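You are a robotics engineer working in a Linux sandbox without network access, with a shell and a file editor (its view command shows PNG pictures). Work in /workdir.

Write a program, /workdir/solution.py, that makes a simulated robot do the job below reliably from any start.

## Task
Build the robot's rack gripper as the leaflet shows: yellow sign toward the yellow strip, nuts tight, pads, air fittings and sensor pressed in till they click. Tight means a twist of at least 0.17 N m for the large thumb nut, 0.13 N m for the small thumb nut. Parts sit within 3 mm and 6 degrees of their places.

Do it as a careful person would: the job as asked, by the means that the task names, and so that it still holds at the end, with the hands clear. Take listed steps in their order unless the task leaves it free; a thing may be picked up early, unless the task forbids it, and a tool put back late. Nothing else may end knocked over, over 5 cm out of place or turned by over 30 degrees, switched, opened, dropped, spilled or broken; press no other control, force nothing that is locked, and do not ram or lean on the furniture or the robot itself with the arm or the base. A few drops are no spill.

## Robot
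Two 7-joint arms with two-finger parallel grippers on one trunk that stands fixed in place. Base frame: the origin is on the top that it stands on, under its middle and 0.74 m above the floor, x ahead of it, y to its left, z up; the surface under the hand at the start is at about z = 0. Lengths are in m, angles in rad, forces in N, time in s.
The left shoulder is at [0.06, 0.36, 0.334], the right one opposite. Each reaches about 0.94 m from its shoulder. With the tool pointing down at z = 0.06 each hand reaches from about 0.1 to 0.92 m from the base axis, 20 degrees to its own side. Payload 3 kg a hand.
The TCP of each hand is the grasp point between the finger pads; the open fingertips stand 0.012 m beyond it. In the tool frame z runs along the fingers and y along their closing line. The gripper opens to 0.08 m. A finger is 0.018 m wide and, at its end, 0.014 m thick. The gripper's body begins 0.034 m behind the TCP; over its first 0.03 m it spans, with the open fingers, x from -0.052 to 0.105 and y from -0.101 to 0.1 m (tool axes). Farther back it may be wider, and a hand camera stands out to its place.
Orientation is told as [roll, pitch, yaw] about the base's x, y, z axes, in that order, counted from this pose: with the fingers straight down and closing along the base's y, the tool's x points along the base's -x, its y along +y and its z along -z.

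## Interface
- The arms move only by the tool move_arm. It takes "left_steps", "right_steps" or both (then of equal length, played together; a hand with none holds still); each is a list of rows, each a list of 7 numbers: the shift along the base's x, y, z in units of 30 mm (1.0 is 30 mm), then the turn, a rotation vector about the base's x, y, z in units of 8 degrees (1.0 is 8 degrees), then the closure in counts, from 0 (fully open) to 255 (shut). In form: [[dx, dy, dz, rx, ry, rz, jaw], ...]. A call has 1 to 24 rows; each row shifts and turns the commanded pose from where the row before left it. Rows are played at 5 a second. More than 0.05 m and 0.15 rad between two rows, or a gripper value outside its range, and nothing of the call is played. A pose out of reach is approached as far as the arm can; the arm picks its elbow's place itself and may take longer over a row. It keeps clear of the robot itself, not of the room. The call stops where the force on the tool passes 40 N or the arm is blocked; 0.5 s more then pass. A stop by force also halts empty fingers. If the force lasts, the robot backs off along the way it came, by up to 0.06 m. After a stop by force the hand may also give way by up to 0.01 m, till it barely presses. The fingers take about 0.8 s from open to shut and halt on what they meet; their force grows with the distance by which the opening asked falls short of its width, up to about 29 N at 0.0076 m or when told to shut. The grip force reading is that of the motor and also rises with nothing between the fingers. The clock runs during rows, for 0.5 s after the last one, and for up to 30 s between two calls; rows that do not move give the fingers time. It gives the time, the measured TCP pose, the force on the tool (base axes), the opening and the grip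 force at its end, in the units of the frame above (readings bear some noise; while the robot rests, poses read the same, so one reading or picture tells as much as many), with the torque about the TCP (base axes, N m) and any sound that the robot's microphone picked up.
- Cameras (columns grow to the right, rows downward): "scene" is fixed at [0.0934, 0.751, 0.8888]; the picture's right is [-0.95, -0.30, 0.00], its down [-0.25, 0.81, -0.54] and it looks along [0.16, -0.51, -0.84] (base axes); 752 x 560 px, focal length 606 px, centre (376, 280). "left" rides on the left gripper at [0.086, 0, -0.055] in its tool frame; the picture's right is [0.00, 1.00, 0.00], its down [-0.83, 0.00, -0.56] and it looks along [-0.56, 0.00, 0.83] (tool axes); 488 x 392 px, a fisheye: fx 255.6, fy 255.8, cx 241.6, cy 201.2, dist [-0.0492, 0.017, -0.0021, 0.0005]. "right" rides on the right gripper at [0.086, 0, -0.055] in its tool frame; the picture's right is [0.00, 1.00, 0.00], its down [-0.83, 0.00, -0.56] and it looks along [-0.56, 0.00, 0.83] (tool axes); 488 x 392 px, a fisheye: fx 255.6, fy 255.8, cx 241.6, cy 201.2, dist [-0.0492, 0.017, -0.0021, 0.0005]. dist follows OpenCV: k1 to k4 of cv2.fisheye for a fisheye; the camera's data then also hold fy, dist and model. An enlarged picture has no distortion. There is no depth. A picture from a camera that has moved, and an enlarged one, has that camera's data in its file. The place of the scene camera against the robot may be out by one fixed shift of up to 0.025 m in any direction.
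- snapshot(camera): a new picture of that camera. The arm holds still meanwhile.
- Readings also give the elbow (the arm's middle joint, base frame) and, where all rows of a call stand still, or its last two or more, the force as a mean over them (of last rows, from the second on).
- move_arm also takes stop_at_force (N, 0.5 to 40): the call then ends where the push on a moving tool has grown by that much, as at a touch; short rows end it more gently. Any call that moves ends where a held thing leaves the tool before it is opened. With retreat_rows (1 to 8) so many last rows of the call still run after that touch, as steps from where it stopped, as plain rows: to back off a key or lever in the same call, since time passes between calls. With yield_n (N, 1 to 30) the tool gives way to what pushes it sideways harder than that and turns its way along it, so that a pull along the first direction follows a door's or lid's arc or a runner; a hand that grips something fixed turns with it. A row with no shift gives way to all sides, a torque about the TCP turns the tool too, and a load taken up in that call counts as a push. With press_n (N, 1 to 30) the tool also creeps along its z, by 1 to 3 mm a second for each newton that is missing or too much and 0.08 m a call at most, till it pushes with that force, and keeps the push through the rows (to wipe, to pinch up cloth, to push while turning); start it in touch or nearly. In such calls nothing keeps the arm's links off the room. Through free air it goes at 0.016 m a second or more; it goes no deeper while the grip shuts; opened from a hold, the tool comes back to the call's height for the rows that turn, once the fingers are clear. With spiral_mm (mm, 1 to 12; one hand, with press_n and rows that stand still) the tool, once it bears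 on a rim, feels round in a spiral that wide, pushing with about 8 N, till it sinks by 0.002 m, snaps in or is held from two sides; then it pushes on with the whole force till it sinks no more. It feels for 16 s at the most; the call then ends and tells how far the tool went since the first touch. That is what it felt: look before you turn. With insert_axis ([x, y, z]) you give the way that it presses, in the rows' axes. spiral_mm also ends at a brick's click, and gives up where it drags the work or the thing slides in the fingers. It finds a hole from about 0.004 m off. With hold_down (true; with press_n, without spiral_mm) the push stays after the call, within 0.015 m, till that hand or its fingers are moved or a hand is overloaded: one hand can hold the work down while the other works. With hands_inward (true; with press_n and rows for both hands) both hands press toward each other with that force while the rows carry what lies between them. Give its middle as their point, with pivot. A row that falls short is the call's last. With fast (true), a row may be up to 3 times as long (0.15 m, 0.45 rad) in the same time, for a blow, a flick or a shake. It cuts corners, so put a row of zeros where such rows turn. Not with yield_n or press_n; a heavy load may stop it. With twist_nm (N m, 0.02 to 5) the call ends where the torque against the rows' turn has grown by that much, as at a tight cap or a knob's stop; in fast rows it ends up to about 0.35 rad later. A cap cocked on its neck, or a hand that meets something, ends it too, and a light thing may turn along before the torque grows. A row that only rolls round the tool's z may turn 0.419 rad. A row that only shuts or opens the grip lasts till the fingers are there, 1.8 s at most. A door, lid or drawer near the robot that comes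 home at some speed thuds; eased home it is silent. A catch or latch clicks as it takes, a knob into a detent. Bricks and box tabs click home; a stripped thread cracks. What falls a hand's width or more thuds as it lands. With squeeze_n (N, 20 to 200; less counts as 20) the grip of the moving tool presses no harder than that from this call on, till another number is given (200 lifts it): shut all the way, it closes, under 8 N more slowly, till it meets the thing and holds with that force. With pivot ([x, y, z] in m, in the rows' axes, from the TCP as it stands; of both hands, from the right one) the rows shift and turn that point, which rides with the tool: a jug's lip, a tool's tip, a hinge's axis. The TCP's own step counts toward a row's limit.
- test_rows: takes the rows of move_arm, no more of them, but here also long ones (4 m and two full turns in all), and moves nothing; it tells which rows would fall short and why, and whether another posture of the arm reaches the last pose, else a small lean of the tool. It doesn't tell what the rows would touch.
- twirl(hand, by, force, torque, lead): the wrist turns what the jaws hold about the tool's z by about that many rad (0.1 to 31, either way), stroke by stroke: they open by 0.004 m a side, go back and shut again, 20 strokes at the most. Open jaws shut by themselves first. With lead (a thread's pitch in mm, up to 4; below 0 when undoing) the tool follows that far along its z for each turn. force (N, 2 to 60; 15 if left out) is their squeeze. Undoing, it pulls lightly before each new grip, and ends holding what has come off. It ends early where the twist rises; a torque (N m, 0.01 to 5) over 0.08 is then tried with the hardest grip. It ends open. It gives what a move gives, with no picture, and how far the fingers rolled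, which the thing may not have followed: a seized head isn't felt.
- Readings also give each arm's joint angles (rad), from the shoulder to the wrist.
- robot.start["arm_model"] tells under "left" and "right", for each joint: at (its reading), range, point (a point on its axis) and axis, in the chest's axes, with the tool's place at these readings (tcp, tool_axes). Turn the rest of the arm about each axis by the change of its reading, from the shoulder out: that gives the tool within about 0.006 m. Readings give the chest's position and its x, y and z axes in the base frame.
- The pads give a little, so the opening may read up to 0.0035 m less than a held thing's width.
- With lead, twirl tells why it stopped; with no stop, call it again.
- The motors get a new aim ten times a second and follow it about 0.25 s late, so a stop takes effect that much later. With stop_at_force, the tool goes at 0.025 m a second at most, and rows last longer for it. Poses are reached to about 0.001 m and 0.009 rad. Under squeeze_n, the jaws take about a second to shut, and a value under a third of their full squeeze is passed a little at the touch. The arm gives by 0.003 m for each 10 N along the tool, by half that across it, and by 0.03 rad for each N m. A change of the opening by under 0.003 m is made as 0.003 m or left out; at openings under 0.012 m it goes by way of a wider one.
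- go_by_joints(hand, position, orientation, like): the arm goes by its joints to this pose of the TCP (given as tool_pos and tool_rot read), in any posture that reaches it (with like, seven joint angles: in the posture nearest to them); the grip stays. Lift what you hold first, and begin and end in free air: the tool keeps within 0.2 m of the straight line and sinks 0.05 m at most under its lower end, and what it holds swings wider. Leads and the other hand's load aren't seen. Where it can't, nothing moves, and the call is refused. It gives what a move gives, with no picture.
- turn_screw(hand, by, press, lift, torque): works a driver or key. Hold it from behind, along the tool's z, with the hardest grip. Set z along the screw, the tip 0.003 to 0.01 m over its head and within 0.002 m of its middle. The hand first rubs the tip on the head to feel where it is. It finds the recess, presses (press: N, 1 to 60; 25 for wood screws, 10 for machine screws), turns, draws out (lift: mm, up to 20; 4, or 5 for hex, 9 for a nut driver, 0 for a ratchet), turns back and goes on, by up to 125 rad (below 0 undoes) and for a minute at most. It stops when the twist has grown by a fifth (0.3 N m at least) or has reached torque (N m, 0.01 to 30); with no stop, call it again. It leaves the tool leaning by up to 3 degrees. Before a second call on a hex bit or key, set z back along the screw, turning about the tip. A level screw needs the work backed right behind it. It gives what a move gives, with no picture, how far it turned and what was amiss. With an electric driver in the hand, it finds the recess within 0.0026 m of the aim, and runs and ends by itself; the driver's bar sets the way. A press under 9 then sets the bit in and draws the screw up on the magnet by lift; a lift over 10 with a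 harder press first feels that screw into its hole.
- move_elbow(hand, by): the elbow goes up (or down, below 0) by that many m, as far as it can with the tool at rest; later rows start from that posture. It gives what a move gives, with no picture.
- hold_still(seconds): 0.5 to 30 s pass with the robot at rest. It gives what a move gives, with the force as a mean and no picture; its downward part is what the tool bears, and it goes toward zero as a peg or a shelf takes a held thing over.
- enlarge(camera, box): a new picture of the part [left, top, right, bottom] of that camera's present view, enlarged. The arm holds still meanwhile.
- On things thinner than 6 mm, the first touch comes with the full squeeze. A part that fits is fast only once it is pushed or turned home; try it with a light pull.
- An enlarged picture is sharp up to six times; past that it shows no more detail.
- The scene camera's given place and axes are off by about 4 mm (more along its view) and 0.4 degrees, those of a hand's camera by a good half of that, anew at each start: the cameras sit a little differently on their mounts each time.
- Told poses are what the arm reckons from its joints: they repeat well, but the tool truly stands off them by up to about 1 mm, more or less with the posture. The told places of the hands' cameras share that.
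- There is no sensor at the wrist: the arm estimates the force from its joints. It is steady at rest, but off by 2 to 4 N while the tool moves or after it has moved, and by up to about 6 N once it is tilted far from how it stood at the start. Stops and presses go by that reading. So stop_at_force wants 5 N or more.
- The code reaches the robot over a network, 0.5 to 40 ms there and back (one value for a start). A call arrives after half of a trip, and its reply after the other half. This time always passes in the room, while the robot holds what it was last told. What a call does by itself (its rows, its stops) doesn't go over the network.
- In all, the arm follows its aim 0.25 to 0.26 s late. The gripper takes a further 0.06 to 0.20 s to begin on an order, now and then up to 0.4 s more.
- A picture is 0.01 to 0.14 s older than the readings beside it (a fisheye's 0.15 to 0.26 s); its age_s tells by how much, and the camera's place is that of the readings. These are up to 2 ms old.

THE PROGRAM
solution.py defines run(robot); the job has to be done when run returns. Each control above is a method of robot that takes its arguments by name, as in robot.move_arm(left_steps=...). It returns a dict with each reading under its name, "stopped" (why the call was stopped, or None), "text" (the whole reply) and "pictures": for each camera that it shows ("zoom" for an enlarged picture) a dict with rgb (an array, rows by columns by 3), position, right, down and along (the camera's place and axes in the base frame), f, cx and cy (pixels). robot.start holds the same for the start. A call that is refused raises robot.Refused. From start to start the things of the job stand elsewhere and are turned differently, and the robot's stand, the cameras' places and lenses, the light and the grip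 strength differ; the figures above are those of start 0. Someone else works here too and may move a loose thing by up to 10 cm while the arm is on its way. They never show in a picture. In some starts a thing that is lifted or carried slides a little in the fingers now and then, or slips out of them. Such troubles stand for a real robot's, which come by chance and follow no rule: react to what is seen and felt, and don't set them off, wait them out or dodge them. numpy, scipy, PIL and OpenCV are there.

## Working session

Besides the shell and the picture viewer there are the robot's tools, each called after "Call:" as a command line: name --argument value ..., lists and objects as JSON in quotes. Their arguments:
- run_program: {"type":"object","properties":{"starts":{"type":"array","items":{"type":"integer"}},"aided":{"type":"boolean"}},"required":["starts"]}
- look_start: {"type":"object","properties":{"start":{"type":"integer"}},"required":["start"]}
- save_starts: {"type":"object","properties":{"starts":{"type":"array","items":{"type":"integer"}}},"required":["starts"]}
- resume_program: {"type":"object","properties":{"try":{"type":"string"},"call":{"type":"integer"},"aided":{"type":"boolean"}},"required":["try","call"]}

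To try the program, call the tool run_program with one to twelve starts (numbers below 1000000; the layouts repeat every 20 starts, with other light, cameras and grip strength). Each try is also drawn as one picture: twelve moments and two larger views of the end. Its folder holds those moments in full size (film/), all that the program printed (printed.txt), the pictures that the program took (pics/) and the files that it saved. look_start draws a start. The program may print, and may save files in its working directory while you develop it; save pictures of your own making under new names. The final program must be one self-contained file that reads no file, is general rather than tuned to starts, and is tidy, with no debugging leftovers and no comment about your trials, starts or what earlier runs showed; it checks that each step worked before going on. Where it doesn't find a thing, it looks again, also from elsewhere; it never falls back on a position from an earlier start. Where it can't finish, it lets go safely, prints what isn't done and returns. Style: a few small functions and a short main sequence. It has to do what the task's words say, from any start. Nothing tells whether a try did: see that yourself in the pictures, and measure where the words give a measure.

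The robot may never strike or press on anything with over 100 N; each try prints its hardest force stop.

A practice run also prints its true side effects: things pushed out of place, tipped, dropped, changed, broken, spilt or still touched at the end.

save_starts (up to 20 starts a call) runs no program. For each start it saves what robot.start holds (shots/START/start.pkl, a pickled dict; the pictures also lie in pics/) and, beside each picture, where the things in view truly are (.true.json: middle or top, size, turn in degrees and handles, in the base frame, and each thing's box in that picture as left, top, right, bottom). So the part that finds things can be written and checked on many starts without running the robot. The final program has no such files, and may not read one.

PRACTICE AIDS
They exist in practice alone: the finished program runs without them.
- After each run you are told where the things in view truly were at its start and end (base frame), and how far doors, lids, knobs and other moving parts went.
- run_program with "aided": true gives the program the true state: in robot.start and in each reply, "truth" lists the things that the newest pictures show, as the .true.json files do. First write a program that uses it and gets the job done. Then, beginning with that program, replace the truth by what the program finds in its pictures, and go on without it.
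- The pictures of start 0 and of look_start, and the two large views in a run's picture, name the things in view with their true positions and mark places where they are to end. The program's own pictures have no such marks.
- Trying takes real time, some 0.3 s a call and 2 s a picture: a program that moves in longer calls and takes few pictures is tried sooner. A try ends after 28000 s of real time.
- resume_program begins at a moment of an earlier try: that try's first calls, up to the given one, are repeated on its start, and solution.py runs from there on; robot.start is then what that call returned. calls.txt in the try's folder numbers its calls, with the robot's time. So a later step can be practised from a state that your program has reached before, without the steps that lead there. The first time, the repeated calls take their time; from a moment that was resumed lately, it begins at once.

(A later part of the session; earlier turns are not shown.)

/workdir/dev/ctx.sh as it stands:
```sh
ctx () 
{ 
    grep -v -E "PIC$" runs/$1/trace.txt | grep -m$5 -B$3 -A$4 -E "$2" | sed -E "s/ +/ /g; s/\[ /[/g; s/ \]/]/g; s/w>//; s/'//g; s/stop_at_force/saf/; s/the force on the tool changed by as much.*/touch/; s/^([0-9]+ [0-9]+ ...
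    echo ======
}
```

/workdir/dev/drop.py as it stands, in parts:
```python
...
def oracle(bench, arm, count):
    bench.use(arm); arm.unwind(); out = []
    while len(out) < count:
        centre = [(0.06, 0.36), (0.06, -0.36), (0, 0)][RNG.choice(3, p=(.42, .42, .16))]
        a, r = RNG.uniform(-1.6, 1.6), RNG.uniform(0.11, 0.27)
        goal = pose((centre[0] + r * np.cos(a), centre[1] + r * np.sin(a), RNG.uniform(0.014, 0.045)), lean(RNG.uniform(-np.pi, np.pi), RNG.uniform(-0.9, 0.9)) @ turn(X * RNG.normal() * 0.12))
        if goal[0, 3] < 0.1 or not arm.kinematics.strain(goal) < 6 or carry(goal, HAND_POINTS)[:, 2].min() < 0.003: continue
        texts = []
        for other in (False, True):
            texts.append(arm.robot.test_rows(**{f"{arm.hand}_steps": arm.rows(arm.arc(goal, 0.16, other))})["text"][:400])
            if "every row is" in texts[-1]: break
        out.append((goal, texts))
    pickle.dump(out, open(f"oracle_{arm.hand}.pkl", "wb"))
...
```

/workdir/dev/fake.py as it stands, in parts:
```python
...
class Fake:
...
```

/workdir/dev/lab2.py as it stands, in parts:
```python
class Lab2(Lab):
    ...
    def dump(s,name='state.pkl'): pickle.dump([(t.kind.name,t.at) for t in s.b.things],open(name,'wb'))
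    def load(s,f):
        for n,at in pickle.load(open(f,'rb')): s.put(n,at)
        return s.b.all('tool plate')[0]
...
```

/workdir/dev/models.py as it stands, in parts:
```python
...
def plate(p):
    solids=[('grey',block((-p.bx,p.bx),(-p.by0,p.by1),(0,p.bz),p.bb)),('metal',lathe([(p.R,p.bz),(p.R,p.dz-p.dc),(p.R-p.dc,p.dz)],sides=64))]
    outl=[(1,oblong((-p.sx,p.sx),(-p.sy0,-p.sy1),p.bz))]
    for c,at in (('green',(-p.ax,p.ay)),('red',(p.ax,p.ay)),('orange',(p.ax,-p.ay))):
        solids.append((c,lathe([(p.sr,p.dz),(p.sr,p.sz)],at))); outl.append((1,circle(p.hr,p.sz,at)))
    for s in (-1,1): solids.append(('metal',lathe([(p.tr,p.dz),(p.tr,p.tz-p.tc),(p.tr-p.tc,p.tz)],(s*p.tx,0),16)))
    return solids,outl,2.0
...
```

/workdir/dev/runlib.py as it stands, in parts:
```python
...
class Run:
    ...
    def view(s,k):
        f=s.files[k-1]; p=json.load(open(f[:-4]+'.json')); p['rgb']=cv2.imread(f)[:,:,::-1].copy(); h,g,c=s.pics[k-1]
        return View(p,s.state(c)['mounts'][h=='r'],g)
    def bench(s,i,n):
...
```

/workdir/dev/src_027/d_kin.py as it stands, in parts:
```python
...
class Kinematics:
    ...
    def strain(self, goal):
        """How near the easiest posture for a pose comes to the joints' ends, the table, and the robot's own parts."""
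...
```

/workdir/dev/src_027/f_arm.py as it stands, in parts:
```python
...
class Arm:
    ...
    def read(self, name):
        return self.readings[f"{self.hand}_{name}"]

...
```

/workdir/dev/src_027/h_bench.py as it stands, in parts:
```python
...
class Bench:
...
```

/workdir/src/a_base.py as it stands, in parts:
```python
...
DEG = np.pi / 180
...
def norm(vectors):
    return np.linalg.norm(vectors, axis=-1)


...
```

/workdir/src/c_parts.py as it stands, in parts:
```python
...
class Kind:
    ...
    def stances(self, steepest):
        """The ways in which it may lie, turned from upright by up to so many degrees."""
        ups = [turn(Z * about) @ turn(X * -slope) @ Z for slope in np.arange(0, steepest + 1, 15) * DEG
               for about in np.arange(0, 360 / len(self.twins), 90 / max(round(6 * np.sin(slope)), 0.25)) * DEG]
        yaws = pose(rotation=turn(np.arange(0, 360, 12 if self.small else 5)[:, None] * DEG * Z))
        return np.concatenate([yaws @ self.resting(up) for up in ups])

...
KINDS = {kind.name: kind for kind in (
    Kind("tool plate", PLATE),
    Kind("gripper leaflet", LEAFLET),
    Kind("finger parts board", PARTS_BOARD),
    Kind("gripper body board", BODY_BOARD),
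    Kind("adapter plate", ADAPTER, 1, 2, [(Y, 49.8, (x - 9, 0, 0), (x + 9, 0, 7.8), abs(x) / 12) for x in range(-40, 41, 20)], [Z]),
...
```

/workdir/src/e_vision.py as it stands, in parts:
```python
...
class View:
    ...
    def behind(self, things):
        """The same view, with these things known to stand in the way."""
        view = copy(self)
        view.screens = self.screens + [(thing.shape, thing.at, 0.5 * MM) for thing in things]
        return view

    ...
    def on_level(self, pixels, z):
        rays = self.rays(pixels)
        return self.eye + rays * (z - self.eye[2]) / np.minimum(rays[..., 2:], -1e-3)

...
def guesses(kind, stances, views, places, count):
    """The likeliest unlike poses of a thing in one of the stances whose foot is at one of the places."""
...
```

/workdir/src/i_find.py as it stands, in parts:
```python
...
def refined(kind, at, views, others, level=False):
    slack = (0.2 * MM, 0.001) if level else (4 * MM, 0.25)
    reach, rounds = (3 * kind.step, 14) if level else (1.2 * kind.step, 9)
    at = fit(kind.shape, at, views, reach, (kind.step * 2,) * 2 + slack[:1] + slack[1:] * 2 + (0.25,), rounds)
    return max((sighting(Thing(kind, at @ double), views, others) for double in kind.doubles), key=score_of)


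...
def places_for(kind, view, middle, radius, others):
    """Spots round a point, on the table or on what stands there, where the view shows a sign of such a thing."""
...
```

```bash
cd /workdir && for s in 15 16 19; do echo "== $s"; grep -E "^(####|== (next_move|recognise|survey))" runs/028_start$s/trace.txt | sed -E "s/ +/ /g; s/\[ /[/g; s/rss [0-9]+//" | cut -c1-190 | sed -n '/fasten adapter/,$p' | head -60; done
```

```text
== 15
#### fasten adapter plate  wall 1646
== next_move cpu 0.6 adapter plate left cost 1.04 w50/66 pick [435.5 358.1 32.3] y-80 t[0 0] place [301.1 96.6 38.1] y169 t[0 0]
#### recover Missing('the adapter plate was dropped on purpose')  wall 1674
== recognise cpu 11.9 adapter plate [327.2 94.1 46.9] tilt15 true[-0.2 -1.1 0.1] tilt15
#### fasten adapter plate  wall 1719
== next_move cpu 1.0 adapter plate right cost 1.20 w50/66 pick [320.7 94.9 55.5] y-7 t[0 -15] place [297.2 97.2 38. ] y-11 t[0 0]
#### recover Missing('the adapter plate was dropped on purpose')  wall 1750
== recognise cpu 10.6 adapter plate [316.4 116.5 39.9] tilt12 true[-0.4 -1.5 0.1] tilt12
#### fasten adapter plate  wall 1778
== next_move cpu 0.5 adapter plate right cost 0.84 w50/66 pick [317.4 117.2 49.8] y-175 t[4 -7] place [302.2 96.5 38. ] y-11 t[0 5]
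#### recover Missing('the adapter plate was dropped on purpose')  wall 1805
== recognise cpu 9.0 adapter plate [294.3 81.6 58.5] tilt12 true[-0.3 -0.6 0.5] tilt12
#### fasten adapter plate  wall 1828
== next_move cpu 0.6 adapter plate right cost 1.29 w50/66 pick [294.7 83.6 68.3] y168 t[12 0] place [301.5 96.6 38.2] y-11 t[0 0]
#### recover Missing('the adapter plate slipped out of the hand')  wall 1844
== recognise cpu 12.1 adapter plate [289. 66.6 27.7] tilt0 true[-0. -0.6 0.3] tilt0
#### fasten adapter plate  wall 1872
== next_move cpu 1.4 adapter plate right cost 3.47 w50/60 pick [283.4 89.9 37.7] y103 t[0 0] place [476. -360. 13.9] y180 t[0 0]
== next_move cpu 0.0 adapter plate right cost 0.63 w50/66 pick [500. -360. 13.9] y180 t[0 0] place [301.5 96.6 38.2] y-11 t[0 0]
#### recover Missing('the adapter plate was dropped on purpose')  wall 1919
== recognise cpu 11.1 adapter plate [299.7 86.7 47.2] tilt39 true[0.3 -0.7 -0.2] tilt141
#### fasten adapter plate  wall 1951
== next_move cpu 1.7 adapter plate right cost 5.41 w51/61 pick [315.2 82.3 55.4] y180 t[-26 0] place [503.8 -344.4 31. ] y-88 t[-26 0]
== recognise cpu 3.7 adapter plate [498.4 -358.4 3.7] tilt0 true[-0.4 -1.6 0.3] tilt180
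== next_move cpu 0.0 adapter plate right cost 0.64 w50/66 pick [498.3 -358.4 13.7] y-89 t[0 0] place [301.5 96.5 38.1] y-11 t[0 0]
#### fasten gripper body  wall 2039
== next_move cpu 6.1 gripper body right cost 1.93 w44/60 pick [282.8 406.3 43.4] y-27 t[0 15] place [304.4 116.2 64.2] y79 t[0 15]
#### recover Missing('the gripper body was dropped on purpose')  wall 2070
== recognise cpu 27.5 
== survey cpu 34.8 lacks ['gripper body']
#### fasten gripper body  wall 2198
#### recover Missing("the gripper body isn't where it should be")  wall 2198
== recognise cpu 20.3 
== survey cpu 28.1 lacks []
#### fasten gripper body  wall 2311
== next_move cpu 0.5 gripper body left cost 0.46 w44/60 pick [629.8 -32.3 262.8] y-109 t[0 0] place [301.3 95.9 63.1] y79 t[0 0]
#### recover Missing("the gripper body isn't where it should be")  wall 2325
== recognise cpu 11.3 
== survey cpu 25.9 lacks ['gripper body']
#### fasten gripper body  wall 2399
#### recover Missing("the gripper body isn't where it should be")  wall 2399
== recognise cpu 17.3 
== survey cpu 25.6 lacks ['gripper body']
#### fasten gripper body  wall 2507
#### recover Missing("the gripper body isn't where it should be")  wall 2507
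== recognise cpu 18.3 
== survey cpu 26.3 lacks []
#### fasten gripper body  wall 2623
== next_move cpu 0.5 gripper body left cost 0.46 w44/60 pick [640.6 -33.9 262.9] y-98 t[0 0] place [301.2 96.1 63.2] y79 t[0 0]
#### recover Missing("the gripper body isn't where it should be")  wall 2642
== recognise cpu 10.5 
== survey cpu 25.4 lacks ['gripper body']
#### fasten gripper body  wall 2743
#### recover Missing("the gripper body isn't where it should be")  wall 2743
== recognise cpu 16.5 
== survey cpu 27.7 lacks ['gripper body']
#### fasten gripper body  wall 2850
#### fasten gripper body  wall 2850
#### recover Missing("the gripper body isn't where it should be")  wall 2850
#### FAILED gripper body
== 16
#### fasten adapter plate  wall 1683
== next_move cpu 1.1 adapter plate left cost 1.49 w50/66 pick [420.5 434.4 32.4] y87 t[0 0] place [326.1 208. 37.9] y-94 t[0 0]
#### recover Missing('the adapter plate was dropped on purpose')  wall 1709
== recognise cpu 9.9 adapter plate [305.6 157.6 43.1] tilt40 true[-0.6 1.4 -0.1] tilt40
#### fasten adapter plate  wall 1741
== next_move cpu 2.0 adapter plate left cost 6.21 w10/26 pick [322.3 131.2 64.9] y-100 t[-26 0] place [450.4 -270.5 40.8] y28 t[-26 0]
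== recognise cpu 3.1 adapter plate [428.8 -280.8 3.7] tilt1 true[-0.8 -0.2 0.3] tilt0
== next_move cpu 0.1 adapter plate right cost 0.88 w50/66 pick [428.8 -280.9 13.7] y-151 t[-1 0] place [325.8 207.4 38. ] y86 t[0 0]
#### recover Missing('the adapter plate was dropped on purpose')  wall 1812
== recognise cpu 11.5 adapter plate [338.1 166.6 42.6] tilt39 true[-0.1 0.4 0.4] tilt39
#### fasten adapter plate  wall 1843
== next_move cpu 3.3 adapter plate right cost 6.74 w11/27 pick [321.5 128.4 64.4] y100 t[-26 0] place [400.5 -323.7 40.7] y-86 t[-26 0]
== recognise cpu 3.8 adapter plate [402.7 -360.8 3.6] tilt0 true[0.3 -0.2 0.4] tilt0
== next_move cpu 0.0 adapter plate right cost 0.81 w50/66 pick [402.6 -360.8 13.6] y-86 t[0 0] place [325.7 208. 37.7] y86 t[0 0]
#### recover Missing('the adapter plate was dropped on purpose')  wall 1920
== recognise cpu 8.3 adapter plate [346. 249.4 43.2] tilt42 true[-0. 0.6 0.8] tilt42
#### fasten adapter plate  wall 1955
== next_move cpu 1.9 adapter plate right cost 6.75 w10/26 pick [326.5 243.6 65.6] y90 t[-26 0] place [399.7 -354.8 42.1] y-92 t[-26 0]
== recognise cpu 3.3 adapter plate [396.3 -361.2 3.7] tilt0 true[-0.3 0.2 0.3] tilt0
== next_move cpu 0.0 adapter plate right cost 0.84 w50/66 pick [396.2 -361.2 13.7] y-92 t[0 0] place [325.6 207.9 37.8] y86 t[0 0]
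#### recover Missing('the adapter plate was dropped on purpose')  wall 2021
== recognise cpu 13.5 adapter plate [348.1 171.8 45.5] tilt51 true[-0.1 0.2 0.5] tilt51
#### fasten adapter plate  wall 2059
== next_move cpu 2.5 adapter plate right cost 5.09 w14/30 pick [365.8 202. 68.2] y80 t[0 0] place [474.4 -293.6 44.6] y31 t[0 0]
#### recover Missing('the adapter plate slipped out of the hand')  wall 2084
== recognise cpu 4.7 adapter plate [453.8 -303.9 24.5] tilt90 true[0.2 -0.1 0.5] tilt90
#### fasten adapter plate  wall 2107
== next_move cpu 2.4 adapter plate right cost 3.15 w9/25 pick [458.6 -300.7 41.4] y-150 t[0 0] place [502.9 -365. 41.9] y117 t[0 0]
== recognise cpu 4.9 adapter plate [500.3 -359.6 24.3] tilt90 true[-0.3 0.6 0.7] tilt90
== next_move cpu 2.0 adapter plate right cost 3.27 w9/25 pick [502.9 -364.9 41.2] y120 t[0 0] place [497. -365. 41.9] y63 t[0 0]
== recognise cpu 3.8 adapter plate [500.1 -359. 24.2] tilt90 true[-0.1 0. 0.8] tilt90
== next_move cpu 1.7 adapter plate right cost 3.31 w9/25 pick [501.8 -355.6 41.1] y60 t[0 0] place [503.4 -358.1 41.9] y26 t[0 0]
== recognise cpu 5.4 adapter plate [501. -359.1 24.4] tilt90 true[0. 0.1 0.6] tilt90
== next_move cpu 1.4 adapter plate right cost 3.52 w9/25 pick [521.8 -348.9 41.3] y30 t[0 0] place [476.8 -360.1 41.9] y-176 t[0 0]
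== recognise cpu 4.7 adapter plate [500. -358.9 24.3] tilt90 true[-0. -0.1 0.7] tilt90
== next_move cpu 1.4 adapter plate right cost 3.41 w9/25 pick [503.9 -358.6 41.2] y-0 t[0 0] place [503.3 -358. 41.9] y26 t[0 0]
== recognise cpu 5.0 adapter plate [500.6 -359.6 24.4] tilt90 true[0.4 -0.4 0.6] tilt90
== next_move cpu 1.5 adapter plate right cost 3.31 w9/25 pick [495.4 -362.1 41.3] y30 t[0 0] place [497.1 -365. 42. ] y64 t[0 0]
== recognise cpu 4.2 adapter plate [500.7 -359.5 24.3] tilt90 true[0.3 0.5 0.7] tilt90
#### recover Trouble("the adapter plate can't be brought into a handy stance")  wall 2382
#### fasten adapter plate  wall 2385
== next_move cpu 1.4 adapter plate right cost 3.13 w9/25 pick [502.4 -356.1 41.2] y60 t[0 0] place [503.3 -358.1 41.8] y27 t[0 0]
== recognise cpu 4.7 adapter plate [501.9 -359.8 24.5] tilt90 true[0.1 -0.2 0.5] tilt90
== next_move cpu 1.4 adapter plate right cost 3.22 w9/25 pick [507.1 -357.2 41.4] y-150 t[0 0] place [497.1 -365. 41.9] y63 t[0 0]
== recognise cpu 3.6 adapter plate [500.3 -358.9 24.5] tilt90 true[-0.3 -0.1 0.5] tilt90
== next_move cpu 1.4 adapter plate right cost 3.11 w9/25 pick [498.6 -362.4 41.4] y-120 t[0 0] place [503.9 -360. 41.9] y-2 t[0 0]
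#### recover Missing('the adapter plate slipped out of the hand')  wall 2499
== recognise cpu 3.7 
== survey cpu 29.8 lacks []
#### fasten adapter plate  wall 2579
== next_move cpu 0.1 adapter plate right cost 0.83 w50/66 pick [540.6 -369.1 13.9] y-85 t[0 0] place [325.7 208.3 38.1] y86 t[0 0]
#### fasten adapter plate  wall 2614
== next_move cpu 0.6 adapter plate right cost 0.63 w50/66 pick [485.8 28.8 83.7] y27 t[0 0] place [325.7 208.3 38.1] y86 t[0 0]
#### recover Missing("the adapter plate isn't where it should be")  wall 2619
== recognise cpu 5.7 adapter plate [504.6 -5.4 18. ] tilt11 true[0.4 0.4 1. ] tilt169
#### fasten adapter plate  wall 2646
== next_move cpu 0.5 adapter plate right cost 0.81 w50/66 pick [505.7 -5.6 27.9] y18 t[3 5] place [325.6 207.4 38.1] y86 t[0 -5]
#### fasten gripper body  wall 2705
== next_move cpu 14.6 gripper body left cost 2.34 w44/60 pick [273.8 514.8 41.9] y54 t[0 20] place [409.8 -202.3 30.6] y120 t[0 20]
== next_move cpu 0.5 gripper body right cost 0.42 w44/60 pick [420. -220. 31.] y120 t[0 0] place [325.7 207.4 63. ] y176 t[0 0]
== 19
#### fasten adapter plate  wall 1020
== next_move cpu 0.5 adapter plate left cost 0.96 w50/66 pick [415.7 360.3 31.6] y-83 t[0 0] place [366.2 103.4 37.6] y-96 t[0 0]
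#### recover Missing('the adapter plate was dropped on purpose')  wall 1053
== recognise cpu 4.9 
== survey cpu 27.2 lacks []
#### fasten adapter plate  wall 1146
== next_move cpu 2.3 adapter plate right cost 4.48 w50/60 pick [312.5 214.9 13.5] y-105 t[0 -5] place [464.9 -360. 13.5] y180 t[0 -5]
#### recover Trouble("the adapter plate doesn't sit in the hand as it should")  wall 1191
#### recover Missing('the adapter plate slipped out of the hand')  wall 1200
== recognise cpu 5.6 adapter plate [298.4 164.9 32.4] tilt90 true[-0.4 0.1 0.6] tilt90
#### fasten adapter plate  wall 1236
== next_move cpu 1.5 adapter plate right cost 3.05 w9/25 pick [299.4 168.7 49.4] y70 t[0 0] place [483.3 -298. 42. ] y27 t[0 0]
== recognise cpu 3.3 adapter plate [481.6 -299.1 24.3] tilt89 true[-0.6 0.1 0.7] tilt90
== next_move cpu 1.6 adapter plate right cost 3.63 w9/25 pick [476.3 -301.5 41.3] y30 t[0 0] place [537.2 -354.9 41.9] y-56 t[0 0]
== recognise cpu 5.7 adapter plate [542.1 -361. 24.5] tilt90 true[-0.1 0. 0.5] tilt90
== next_move cpu 2.1 adapter plate right cost 3.87 w9/25 pick [538.7 -356.3 41.5] y-60 t[0 0] place [537. -355. 41.9] y-64 t[0 0]
== recognise cpu 4.9 adapter plate [541.3 -360.4 24.5] tilt90 true[-0.3 0.4 0.5] tilt90
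== next_move cpu 2.3 adapter plate right cost 3.97 w9/25 pick [551.2 -381.4 41.4] y-60 t[0 0] place [503.2 -300. 41.8] y5 t[0 0]
== recognise cpu 6.1 adapter plate [481.4 -301.6 24.6] tilt90 true[-0.4 0.6 0.4] tilt90
== next_move cpu 1.3 adapter plate right cost 3.82 w9/25 pick [485.2 -301.3 41.5] y-0 t[0 0] place [540. -363.9 41.8] y-95 t[0 0]
== recognise cpu 3.8 adapter plate [540.9 -360.6 24.5] tilt90 true[-0.9 0.6 0.5] tilt90
== next_move cpu 2.0 adapter plate right cost 4.06 w9/25 pick [540.5 -364.4 41.5] y-100 t[0 0] place [539.9 -363.9 41.9] y-95 t[0 0]
== recognise cpu 4.1 adapter plate [541.1 -360.2 24.8] tilt91 true[-1.1 0.2 0.2] tilt90
#### recover Trouble("the adapter plate can't be brought into a handy stance")  wall 1575
#### fasten adapter plate  wall 1578
== next_move cpu 1.9 adapter plate right cost 3.88 w9/25 pick [540.6 -364. 41.7] y-100 t[0 0] place [539.9 -363.9 41.9] y-94 t[0 0]
== recognise cpu 3.8 adapter plate [540.9 -362. 24.4] tilt91 true[-0.9 -0. 0.6] tilt90
== next_move cpu 1.9 adapter plate right cost 4.16 w9/25 pick [540.3 -367.8 41.3] y80 t[0 0] place [537.2 -354.9 41.9] y-65 t[0 0]
== recognise cpu 4.8 adapter plate [540.5 -361.6 24.5] tilt90 true[-0.5 0.6 0.5] tilt90
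== next_move cpu 2.2 adapter plate right cost 3.85 w9/25 pick [542.9 -366.9 41.4] y110 t[0 0] place [537.1 -355. 41.9] y-64 t[0 0]
== recognise cpu 4.4 adapter plate [541.3 -360.9 24.4] tilt90 true[-0.3 -0.1 0.6] tilt90
== next_move cpu 1.8 adapter plate right cost 3.73 w9/25 pick [551.3 -381.9 41.3] y-60 t[0 0] place [503.2 -300. 41.8] y4 t[0 0]
== recognise cpu 5.8 adapter plate [481.5 -302.3 24.6] tilt90 true[-0.5 0.3 0.4] tilt90
== next_move cpu 2.1 adapter plate right cost 3.92 w9/25 pick [477.7 -302.6 41.5] y180 t[0 0] place [540. -363.9 41.8] y-95 t[0 0]
== recognise cpu 4.1 adapter plate [541.3 -361.2 24.8] tilt89 true[-0.3 0.2 0.2] tilt90
== next_move cpu 2.1 adapter plate right cost 3.93 w9/25 pick [541.5 -357.3 41.8] y80 t[0 0] place [540.2 -363.9 42. ] y-95 t[0 0]
== recognise cpu 6.4 adapter plate [541.1 -361.1 24.3] tilt90 true[-1.1 0.1 0.7] tilt90
#### recover Trouble("the adapter plate can't be brought into a handy stance")  wall 1878
#### fasten adapter plate  wall 1883
== next_move cpu 1.4 adapter plate right cost 3.84 w9/25 pick [539.2 -384.3 41.2] y-90 t[0 0] place [503.2 -300. 41.9] y5 t[0 0]
== recognise cpu 5.4 adapter plate [481.5 -302.6 24.4] tilt90 true[-0.5 0.6 0.6] tilt90
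== next_move cpu 1.4 adapter plate right cost 3.82 w9/25 pick [485.4 -302.3 41.3] y-0 t[0 0] place [540. -363.9 41.8] y-94 t[0 0]
== recognise cpu 2.9 adapter plate [541.7 -360.9 24.4] tilt91 true[-0.7 -0.1 0.6] tilt90
== next_move cpu 1.3 adapter plate right cost 4.02 w9/25 pick [541.2 -364.7 41.3] y-100 t[0 0] place [539.9 -363.9 41.9] y-95 t[0 0]
== recognise cpu 4.3 adapter plate [540.7 -361.2 24.4] tilt90 true[-0.7 0.2 0.6] tilt90
== next_move cpu 2.0 adapter plate right cost 3.98 w9/25 pick [541. -357.4 41.3] y80 t[0 0] place [540.1 -363.9 41.9] y-95 t[0 0]
== recognise cpu 4.8 adapter plate [542.1 -360.6 24.4] tilt90 true[-1.1 0.6 0.6] tilt90
== next_move cpu 2.1 adapter plate right cost 3.88 w9/25 pick [542.4 -354.8 41.3] y-100 t[0 0] place [536.9 -355.1 41.9] y-65 t[0 0]
== recognise cpu 4.4 adapter plate [540.9 -361.4 24.5] tilt90 true[-0.9 0.4 0.5] tilt90
== next_move cpu 1.7 adapter plate right cost 3.96 w9/25 pick [539.3 -357.9 41.4] y110 t[0 0] place [540. -363.9 41.9] y-95 t[0 0]
== recognise cpu 3.9 adapter plate [541.3 -360.6 24.1] tilt90 true[-0.3 0.6 0.9] tilt90
#### recover Trouble("the adapter plate can't be brought into a handy stance")  wall 2156
#### fasten adapter plate  wall 2159
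== next_move cpu 1.4 adapter plate right cost 3.91 w9/25 pick [540.8 -364.4 41. ] y-100 t[0 0] place [539.9 -363.9 41.9] y-95 t[0 0]
== recognise cpu 3.6 adapter plate [541. -360.6 24.4] tilt90 true[0. 0.6 0.6] tilt90
== next_move cpu 1.3 adapter plate right cost 4.03 w9/25 pick [541.3 -354.7 41.3] y-100 t[0 0] place [537. -355. 41.9] y-65 t[0 0]
== recognise cpu 4.5 adapter plate [540.6 -361.6 24.6] tilt90 true[-0.6 0.6 0.4] tilt90
== next_move cpu 1.8 adapter plate right cost 3.92 w9/25 pick [542.2 -365.2 41.6] y-70 t[0 0] place [540. -363.9 41.9] y-95 t[0 0]
== recognise cpu 3.4 adapter plate [541.4 -361. 24.4] tilt90 true[-0.4 -0. 0.6] tilt90
== next_move cpu 1.3 adapter plate right cost 4.12 w9/25 pick [541. -364.8 41.4] y-100 t[0 0] place [539.9 -363.9 41.9] y-95 t[0 0]
```

```bash
cd /workdir && grep -h "slipped" runs/02[0-7]*/printed.txt | sort | uniq -c; ls -d runs/02[0-7]_* | wc -l
```

```text
      1 Mishap: the adapter plate slipped out of the hand.
      2 Mishap: the green air fitting slipped out of the hand.
      1 Mishap: the gripper body slipped out of the hand.
      5 Mishap: the large thumb nut slipped out of the hand.
      1 Mishap: the rack sensor slipped out of the hand.
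      2 Mishap: the red air fitting slipped out of the hand.
      5 Mishap: the small thumb nut slipped out of the hand.
      1 While fitting the large thumb nut: the large thumb nut slipped out of the hand.
      1 While fitting the small thumb nut: the small thumb nut slipped out of the hand.
47
```

```bash
cd /workdir && . dev/ctx.sh; ctx 028_start19 "REFUSED" 6 8 1 260; ctx 028_start16 "REFUSED" 6 8 1 260; grep -l REFUSED runs/02[5-8]*/trace.txt
```

```text
186 437s take>move r 4 [428.5 -360.1 20.1] y-0 t[0 44] F [0.5 1. 1.1] Tz 0.03 gap 12.5 
187 438s lift>move r 6 [428.6 -360.5 45.4] y-0 t[0 44] F [0.4 2.1 1.6] Tz -0.12 gap 12.5 
 check_hold v48 red air fitting d [-0.4 -0.3 -0.3] [-0. 0.4 0.5] z 36.4 0.86 0.55 0.35 0.84 0.86 0.86 0.86 true[-0.4 -0.3 0.3] tilt91
189 _travel>travel>route>can_follow TEST 11 right hand would fall short: row 9, 10, 11 (row 9: joint 1, 2 at its end (1 is at the shoulder); short by 0.024 m and 0.175 rad; another posture of the arm reaches the last pose)
190 _travel>travel>route>can_follow TEST 9 right hand would fall short: row 5, 6, 7, 8, 9 (row 5: joint 1, 7 at its end (1 is at the shoulder); short by 0.075 m and 0.524 rad; another posture of the arm reaches the last pose)
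191 442s unwind>move r 10 [428.4 -360.6 359.5] y-0 t[0 44] F [0.7 2. 0.7] Tz 0.06 gap 12.5 q[1.9 0.1 -2. 2.1 0.1 1.9 -0.1] 
192 line_up>_travel>travel>unwind go_by_joints REFUSED go_by_joints was refused: it found no way there; nothing moved {hand: right, position: [0.5098998508754138, -0.3603663497036305, 0.41400000000000003], orientation: [0, 0, -0.0008141105424411336], like: [-0
#### recover Trouble(go_by_joints was refused: it found no way there; nothing moved) rss 556 wall 505
193 443s lift>move l 4 [250.6 680.5 419.1] y45 t[0 0] F [-0.1 0.2 -0.9] Tz 0.0 gap 80.0 
194 444s grip>stay l 1 [250.6 680.5 419.1] y45 t[0 0] F [-0.2 0.2 -0.8] Tz 0.0 gap 40.0 
195 446s lift>move r 6 [428.8 -360.6 389.8] y-0 t[0 44] F [-0.1 0.5 -0.5] Tz -0.14 gap 12.5 
197 449s travel>follomove r 12 [428.4 -360.8 44.9] y-0 t[0 44] F [-1.4 2.9 1.1] Tz 0.06 gap 12.5 q[2.3 -0.7 -2.3 2.2 -0.5 1.3 0.4] 
198 451s put_back>move r 8 {saf: 12} [428.8 -360.5 25.7] y-0 t[0 44] F [-1.6 1.6 2.6] Tz -0.07 gap 12.5 
199 453s lower>move r 12 {saf: 9} [429.2 -360.5 15.2] y-0 t[0 44] F [-0.5 1.1 3.6] Tz 0.0 gap 12.5 STOP touch
200 454s grip>stay r 1 [429.1 -360.5 15.1] y-0 t[0 44] F [-0.7 1.1 3.] Tz -0.02 gap 19.4 
======
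580 1215s settle>move r 4 [365.8 201.9 68.2] y80 t[0 0] F [-0.6 -0.4 2.5] Tz -0.06 gap 30.2 
581 1216s grip>stay r 1 [365.1 204.6 74.8] y80 t[0 0] F [-3. 0.5 12.8] Tz -0.13 gap 10.9 
582 1217s take>move r 4 [364.6 204.1 78.5] y80 t[0 -1] F [-3.9 0.1 8.8] Tz -0.14 gap 7.6 
583 1219s lift>move r 6 [365.6 202. 106.1] y80 t[0 0] F [-0.9 -0.5 0.6] Tz -0.23 gap 7.6 
585 1224s travel>follomove r 21 [475.9 -292.7 114.8] y31 t[0 0] F [-0.9 0.1 0.4] Tz -0.09 gap 7.6 q[0.3 0.1 -0.1 2.7 0. 0.4 -0.4] 
586 1225s set_down>move r 5 [476.1 -292. 96.6] y31 t[1 -1] F [-0.7 -0.6 0.1] Tz -0.28 gap 7.6 
587 fetch>set_down>lower>move move_arm REFUSED the adapter plate slipped out of the hand {right_steps: [[0.00043662013034147706, -0.0003992738304111251, -0.04977538023538536, -0.0004912519140423417, 0.0008463507535612661, -0.00032615973384412785, 255], [0.0004
#### recover Missing(the adapter plate slipped out of the hand) rss 732 wall 2084
588 1230s lift>move l 4 [249.9 680.9 418.7] y45 t[0 0] F [0.6 0. 0.4] Tz -0.04 gap 40.3 
589 1231s grip>stay l 1 [249.9 680.9 418.7] y45 t[0 0] F [0.7 0. 0.2] Tz -0.04 gap 40.3 
590 1232s lift>move r 5 [476.5 -291.9 90.8] y31 t[1 -1] F [-0.2 -0.5 1.1] Tz -0.12 gap 0.0 
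591 1233s grip>stay r 1 [476.5 -291.9 90.7] y31 t[1 -1] F [-0.4 -0.4 1.2] Tz -0.12 gap 39.9 
593 1236s look_round>follomove r 10 [480.1 -289.6 182.8] y14 t[0 34] F [-0.7 0.3 2.8] Tz -0.43 gap 39.9 
596 1241s look_round>follomove r 19 [435.9 -238.5 174.] y-86 t[0 0] F [-1.4 0.5 1.1] Tz -0.22 gap 39.9 
599 1246s look_round>follomove r 23 [404.9 -348.2 176.2] y54 t[0 0] F [-0.8 -0.3 1.5] Tz -0.21 gap 39.9 
======
runs/025_start12/trace.txt
runs/025_start8/trace.txt
runs/027_start0/trace.txt
runs/027_start11/trace.txt
runs/027_start14/trace.txt
runs/028_start15/trace.txt
runs/028_start16/trace.txt
runs/028_start17/trace.txt
runs/028_start19/trace.txt
```

```bash
cd /workdir && grep -E "^(####|== (next_move|recognise|survey))" runs/028_start18/trace.txt | sed -E "s/ +/ /g; s/\[ /[/g; s/rss [0-9]+//" | cut -c1-230 | sed -n '/fasten gripper finger/,$p' | head -40
```

```text
#### fasten gripper finger  wall 1590
== next_move cpu 0.4 gripper finger right cost 0.04 w6/22 pick [322.2 20.4 46.7] y60 t[0 -5] place [234.3 148.4 108.8] y94 t[0 -5]
#### recover Missing('the gripper finger was dropped on purpose')  wall 1605
== recognise cpu 20.4 
== recognise cpu 11.2 gripper finger [152. 181.1 9.8] tilt90 true[-0. -0.1 0.2] tilt90
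== survey cpu 69.5 lacks []
#### fasten gripper finger  wall 1783
== next_move cpu 9.1 gripper finger left cost 2.25 w8/24 pick [319.7 -237.7 14.7] y156 t[0 0] place [540.6 -137.1 15.5] y-150 t[0 0]
== next_move cpu 7.7 gripper finger right cost 1.74 w6/22 pick [528.8 -180.6 17.6] y-60 t[0 50] place [561.1 -156.6 35.8] y120 t[0 -40]
== next_move cpu 0.2 gripper finger right cost 0.00 w6/22 pick [557.3 -150. 36.5] y-60 t[0 0] place [232.9 149.1 108.7] y94 t[0 0]
#### recover Missing('the gripper finger was dropped on purpose')  wall 1884
== recognise cpu 23.1 
== recognise cpu 4.9 
== recognise cpu 20.0 
== recognise cpu 4.2 
== recognise cpu 3.9 
== recognise cpu 6.5 small thumb nut [257.2 -164.3 19. ] tilt0 true[-0.2 0.3 -0. ] tilt0
== recognise cpu 19.9 
== recognise cpu 15.6 
== recognise cpu 14.4 
== recognise cpu 15.8 
== survey cpu 146.1 lacks ['gripper finger']
#### fasten gripper finger  wall 2303
== next_move cpu 18.3 gripper finger right cost 3.10 w6/22 pick [145.9 159.4 15.2] y-168 t[0 10] place [430.5 -320. 15.4] y0 t[0 10]
== next_move cpu 0.2 gripper finger right cost 1.41 w6/22 pick [432.3 -320. 17.6] y0 t[0 50] place [526.5 -176.6 35.8] y120 t[0 -40]
== next_move cpu 0.0 gripper finger right cost 0.00 w6/22 pick [522.7 -170. 36.5] y120 t[0 0] place [233.3 148.3 108. ] y94 t[0 0]
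#### fasten gripper finger  wall 2418
#### recover Missing("the gripper finger isn't where it should be")  wall 2418
== recognise cpu 19.5 
== recognise cpu 7.1 
== recognise cpu 3.8 
== recognise cpu 16.2 
== recognise cpu 5.8 finger pad [413.3 -210.6 13.3] tilt109 true[-0.3 0.6 -0.3] tilt110
== recognise cpu 16.0 
== recognise cpu 17.1 
== recognise cpu 12.6 
== recognise cpu 12.7 
== survey cpu 151.3 lacks ['gripper finger']
#### fasten gripper finger  wall 2869
#### recover Missing("the gripper finger isn't where it should be")  wall 2869
```

```bash
cd /workdir && ls runs/028_start18/film | head -20; cat > dev/g18.py <<'E'
exec(open('/workdir/dev/runlib.py').read())
r=Run('028_start18')
L=open(r.d+'/trace.txt').read().split('\n')
# pictures after the 2nd finger drop
idx=[i for i,l in enumerate(L) if "finger was dropped" in l and l.startswith('####')][1]
n=sum(l.rstrip().endswith('PIC') for l in L[:idx]); print(n)
ims=[cv2.imread(r.files[k]) for k in range(n,n+4)]
cv2.imwrite('dev/a.png',np.vstack([np.hstack([cv2.resize(i,(600,600)) for i in ims[:2]]),np.hstack([cv2.resize(i,(600,600)) for i in ims[2:]])]))
E
OPENBLAS_NUM_THREADS=1 python dev/g18.py; grep -h "go_by_joints" runs/02[5-8]*/trace.txt | grep -c REFUSED;  grep -h "go_by_joints" runs/02[5-8]*/trace.txt | grep -vc REFUSED; grep -B1 "go_by_joints REFUSED" runs/02[5-8]*/trace.txt | grep -v REFUSED | cut -c1-200
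```

```text
00_0s.png
01_62s.png
02_185s.png
03_305s.png
04_597s.png
05_938s.png
06_1303s.png
07_1614s.png
08_2228s.png
09_2758s.png
10_3581s.png
11_3924s.png
168
2
159
runs/028_start16/trace.txt-1036 2073s _travel>travel>unwind>move r 7  [331.2 291.8 320.2] y-108 t[0 0] F [-1.3  0.3  0.9] Tz -0.07 gap 39.9 q[ 0.4  1.3  1.8  1.3 -1.4  1.8 -2.7] right hand out of reac
--
runs/028_start19/trace.txt-191 442s _travel>travel>unwind>move r 10  [ 428.4 -360.6  359.5] y-0 t[ 0 44] F [0.7 2.  0.7] Tz 0.06 gap 12.5 q[ 1.9  0.1 -2.   2.1  0.1  1.9 -0.1]  
```

View /workdir/dev/a.png

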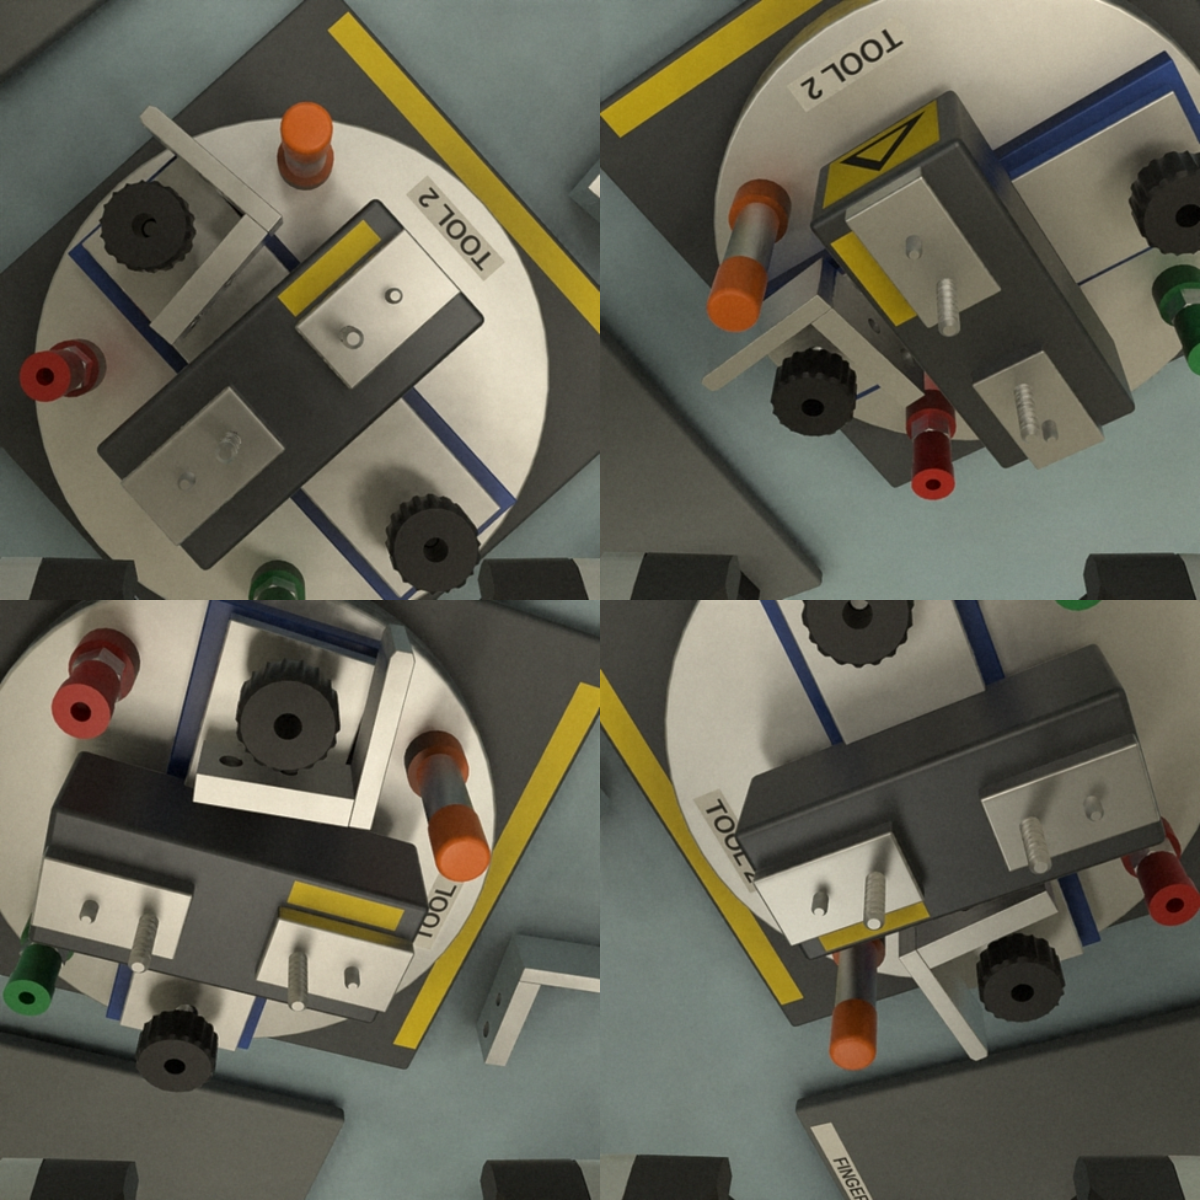

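```bash
cd /workdir && cat > dev/g18.py <<'E'
exec(open('/workdir/dev/runlib.py').read())
r=Run('028_start18')
i=[k for k,s in enumerate(r.S) if s['call']<=r.pics[168][2]][-1]
b=r.bench(i,18); views=[r.view(k) for k in range(169,173)]
point=views[0].on_level(views[0].size/2,0.06); print(point, b.plate.middle)
kind=KINDS['gripper finger']
others=[t for t in b.things if t.fitted or not t.kind.small]
true=np.array([.29,.098,.048])
first=views[0]; vs=[v.behind([o for o in others if o.fitted]) for v in views]
t0=time.time()
places=places_for(kind,first,point,.055,others); print(len(places), np.unique(places[norm((places-true)[:,:2])<.005][:,2]), norm((true-point)[:2]))
for n in (12,60):
  g=guesses(kind,kind.stances(180),vs,places,n); print(time.time()-t0)
  S=[refined(kind,at,vs,others) for at in g]
  for k,s in sorted(enumerate(S),key=lambda x:-x[1].score)[:5]: print(k,round(s.score,3),round(s.share,2),s.thing.middle*1000,np.arccos(s.thing.at[2,2])/DEG)
g=guesses(kind,kind.stances(180),vs,places[norm((places-true+(0,0,.01))[:,:3])<.008],12)
S=[refined(kind,at,vs,others) for at in g]
for k,s in sorted(enumerate(S),key=lambda x:-x[1].score)[:3]: print(k,round(s.score,3),round(s.share,2),s.thing.middle*1000,np.arccos(s.thing.at[2,2])/DEG)
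E
OPENBLAS_NUM_THREADS=1 python dev/g18.py
```

```text
[0.27 0.14 0.06] [0.28 0.15 0.03]
3316 [0.02 0.03 0.04 0.06] 0.04260336106142235
8.566062211990356
0 0.36 0.81 [289.22  97.13  47.18] 89.79799456210114
2 0.334 0.78 [288.94  97.09  47.25] 89.50581531139171
8 0.053 0.5 [294.72  98.33  47.25] 89.836068503478
7 -0.029 0.43 [291.06  97.06  54.41] 86.21149671798507
4 -0.061 0.39 [288.48  95.34  51.37] 77.69928403473516
20.45235776901245
0 0.36 0.81 [289.22  97.13  47.18] 89.79799456210114
2 0.334 0.78 [288.94  97.09  47.25] 89.50581531139171
8 0.053 0.5 [294.72  98.33  47.25] 89.836068503478
26 0.004 0.45 [288.67  97.61  46.82] 88.39885803750946
34 0.001 0.45 [287.49 136.4   46.84] 91.29670292897374
0 0.36 0.81 [289.22  97.13  47.18] 89.79799456210114
4 0.334 0.78 [288.94  97.09  47.25] 89.50581531139171
9 0.053 0.5 [294.72  98.33  47.25] 89.836068503478
```

```bash
cd /workdir && cat > dev/or1.py <<'E'
exec(open('/workdir/dev/runlib.py').read())
from collections import Counter
D=[]
for f,n,a in (('runs/028_start15/oracle_left.pkl',15,0),('runs/028_start16/oracle_right.pkl',16,1)):
    b=Bench(Fake(n)); arm=b.arms[a]
    for goal,texts in pickle.load(open(f,'rb')):
        ok=any('every row is' in t for t in texts)
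        D.append((a,goal,texts,ok,arm.kinematics.strain(goal)))
pickle.dump(D,open('dev/oracle.pkl','wb'))
print(len(D),np.mean([d[3] for d in D]))
for lo,hi in ((0,.5),(.5,1),(1,1.5),(1.5,2),(2,3),(3,6)):
    s=[d for d in D if lo<=d[4]<hi]; print(lo,hi,len(s),round(np.mean([d[3] for d in s]),2))
c=Counter()
for d in D:
    if not d[3]:
        t=re.sub(r'[\d.,]+','#',d[2][0]); t=re.sub(r'(# )+','',t); c[t[t.find('(row'):][:200]]+=1
for k,v in c.most_common(12): print(v,k)
E
OPENBLAS_NUM_THREADS=1 python dev/or1.py; grep -E "^(####|== (next_move|recognise|survey))" runs/027_start14/trace.txt | sed -E "s/ +/ /g; s/\[ /[/g; s/rss [0-9]+//" | cut -c1-200 | grep -E "small thumb|recover" | head; cut -c1-150 runs/027_start14/printed.txt | uniq -c
```

```text
2200 0.48545454545454547
0 0.5 490 0.98
0.5 1 238 0.94
1 1.5 203 0.79
1.5 2 200 0.57
2 3 348 0.24
3 6 721 0.01
301 (row #: the arm would meet the other arm; short by m and rad; no clear posture reaches the last pose from here)
148 (row #: joint at its end (is at the shoulder); short by m and rad; another posture of the arm reaches the last pose)
140 (row #: the arm would meet the robot's body; short by m and rad; another posture of the arm reaches the last pose)
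114 (row #: the arm would meet the other arm; short by m and rad; another posture of the arm reaches the last pose)
86 (row #: the arm would meet the other arm; short by m and rad; no clear posture reaches the last pose from here; it does with the tool turned by [-#] rad about the base axes)
68 (row #: the arm would meet the robot's body; short by m and rad; no clear posture reaches the last pose from here; it does with the tool turned by [-#] rad about the base axes)
61 (row #: the arm would meet the other arm; short by m and rad; no clear posture reaches the last pose from here; it does with the tool turned by [--#] rad about the base axes)
51 (row #: the arm would meet the other arm; short by m and rad; no clear posture reaches the last pose from here; it does with the tool turned by [#] rad about the base axes)
37 (row #: the arm would meet the robot's body; short by m and rad; no clear posture reaches the last pose from here; it does with the tool turned by [--#] rad about the base axes)
27 (row #: the arm would meet the robot's body; short by m and rad; no clear posture reaches the last pose from here; it does with the tool turned by [#] rad about the base axes)
21 (row #: the arm would meet the robot's body; short by m and rad; no clear posture reaches the last pose from here)
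19 (row #: the arm would meet the other arm; short by m and rad; no clear posture reaches the last pose from here; it does with the tool turned by [---#] rad about the base axes)
== recognise cpu 6.2 small thumb nut [264.1 -257.3 18.5] tilt2 true[-0.1 -0.7 0.5] tilt0
== recognise cpu 6.9 small thumb nut [164.7 -275.3 8.8] tilt89 true[0.3 -0.7 0.2] tilt90
#### recover Missing('the green air fitting slipped out of the hand')  wall 658
#### fasten small thumb nut  wall 1787
== next_move cpu 1.2 small thumb nut left cost 0.28 w19/35 pick [264.7 -256.9 27. ] y-155 t[1 -8] place [318.5 37.1 96.2] y115 t[0 -10]
#### fasten small thumb nut  wall 2118
#### recover Trouble('no grip is found for the small thumb nut')  wall 2176
#### fasten small thumb nut  wall 2179
#### recover Trouble('no grip is found for the small thumb nut')  wall 2249
#### fasten small thumb nut  wall 2252
      1 Mishap: the green air fitting slipped out of the hand.
      7 Mishap: no grip is found for the small thumb nut.
      1 Traceback (most recent call last):
      1   File "<frozen runpy>", line 203, in _run_module_as_main
      1   File "<frozen runpy>", line 88, in _run_code
      1   File "solution.py", line 1857, in run
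      1     build(bench)
      1     ~~~~~^^^^^^^
      1   File "solution.py", line 1842, in build
      1     install("small thumb nut", body, 0, 20 * side, 48)
      1     ~~~~~~~^^^^^^^^^^^^^^^^^^^^^^^^^^^^^^^^^^^^^^^^^^^
      1   File "solution.py", line 1832, in install
      1     return persist(bench, fasten, KINDS[name], base, flat(x * MM, y * MM, z * MM, yaw))
      1   File "solution.py", line 1809, in persist
      1     recover(bench, mishap)
      1     ~~~~~~~^^^^^^^^^^^^^^^
      1   File "solution.py", line 1963, in w
      1     if LAST["tries"] > 6 or name == "recover" and time.time() - T0 > 4200: raise RuntimeError("dev cap")
      1                                                                            ^^^^^^^^^^^^^^^^^^^^^^^^^^^^^
      1 RuntimeError: dev cap
```

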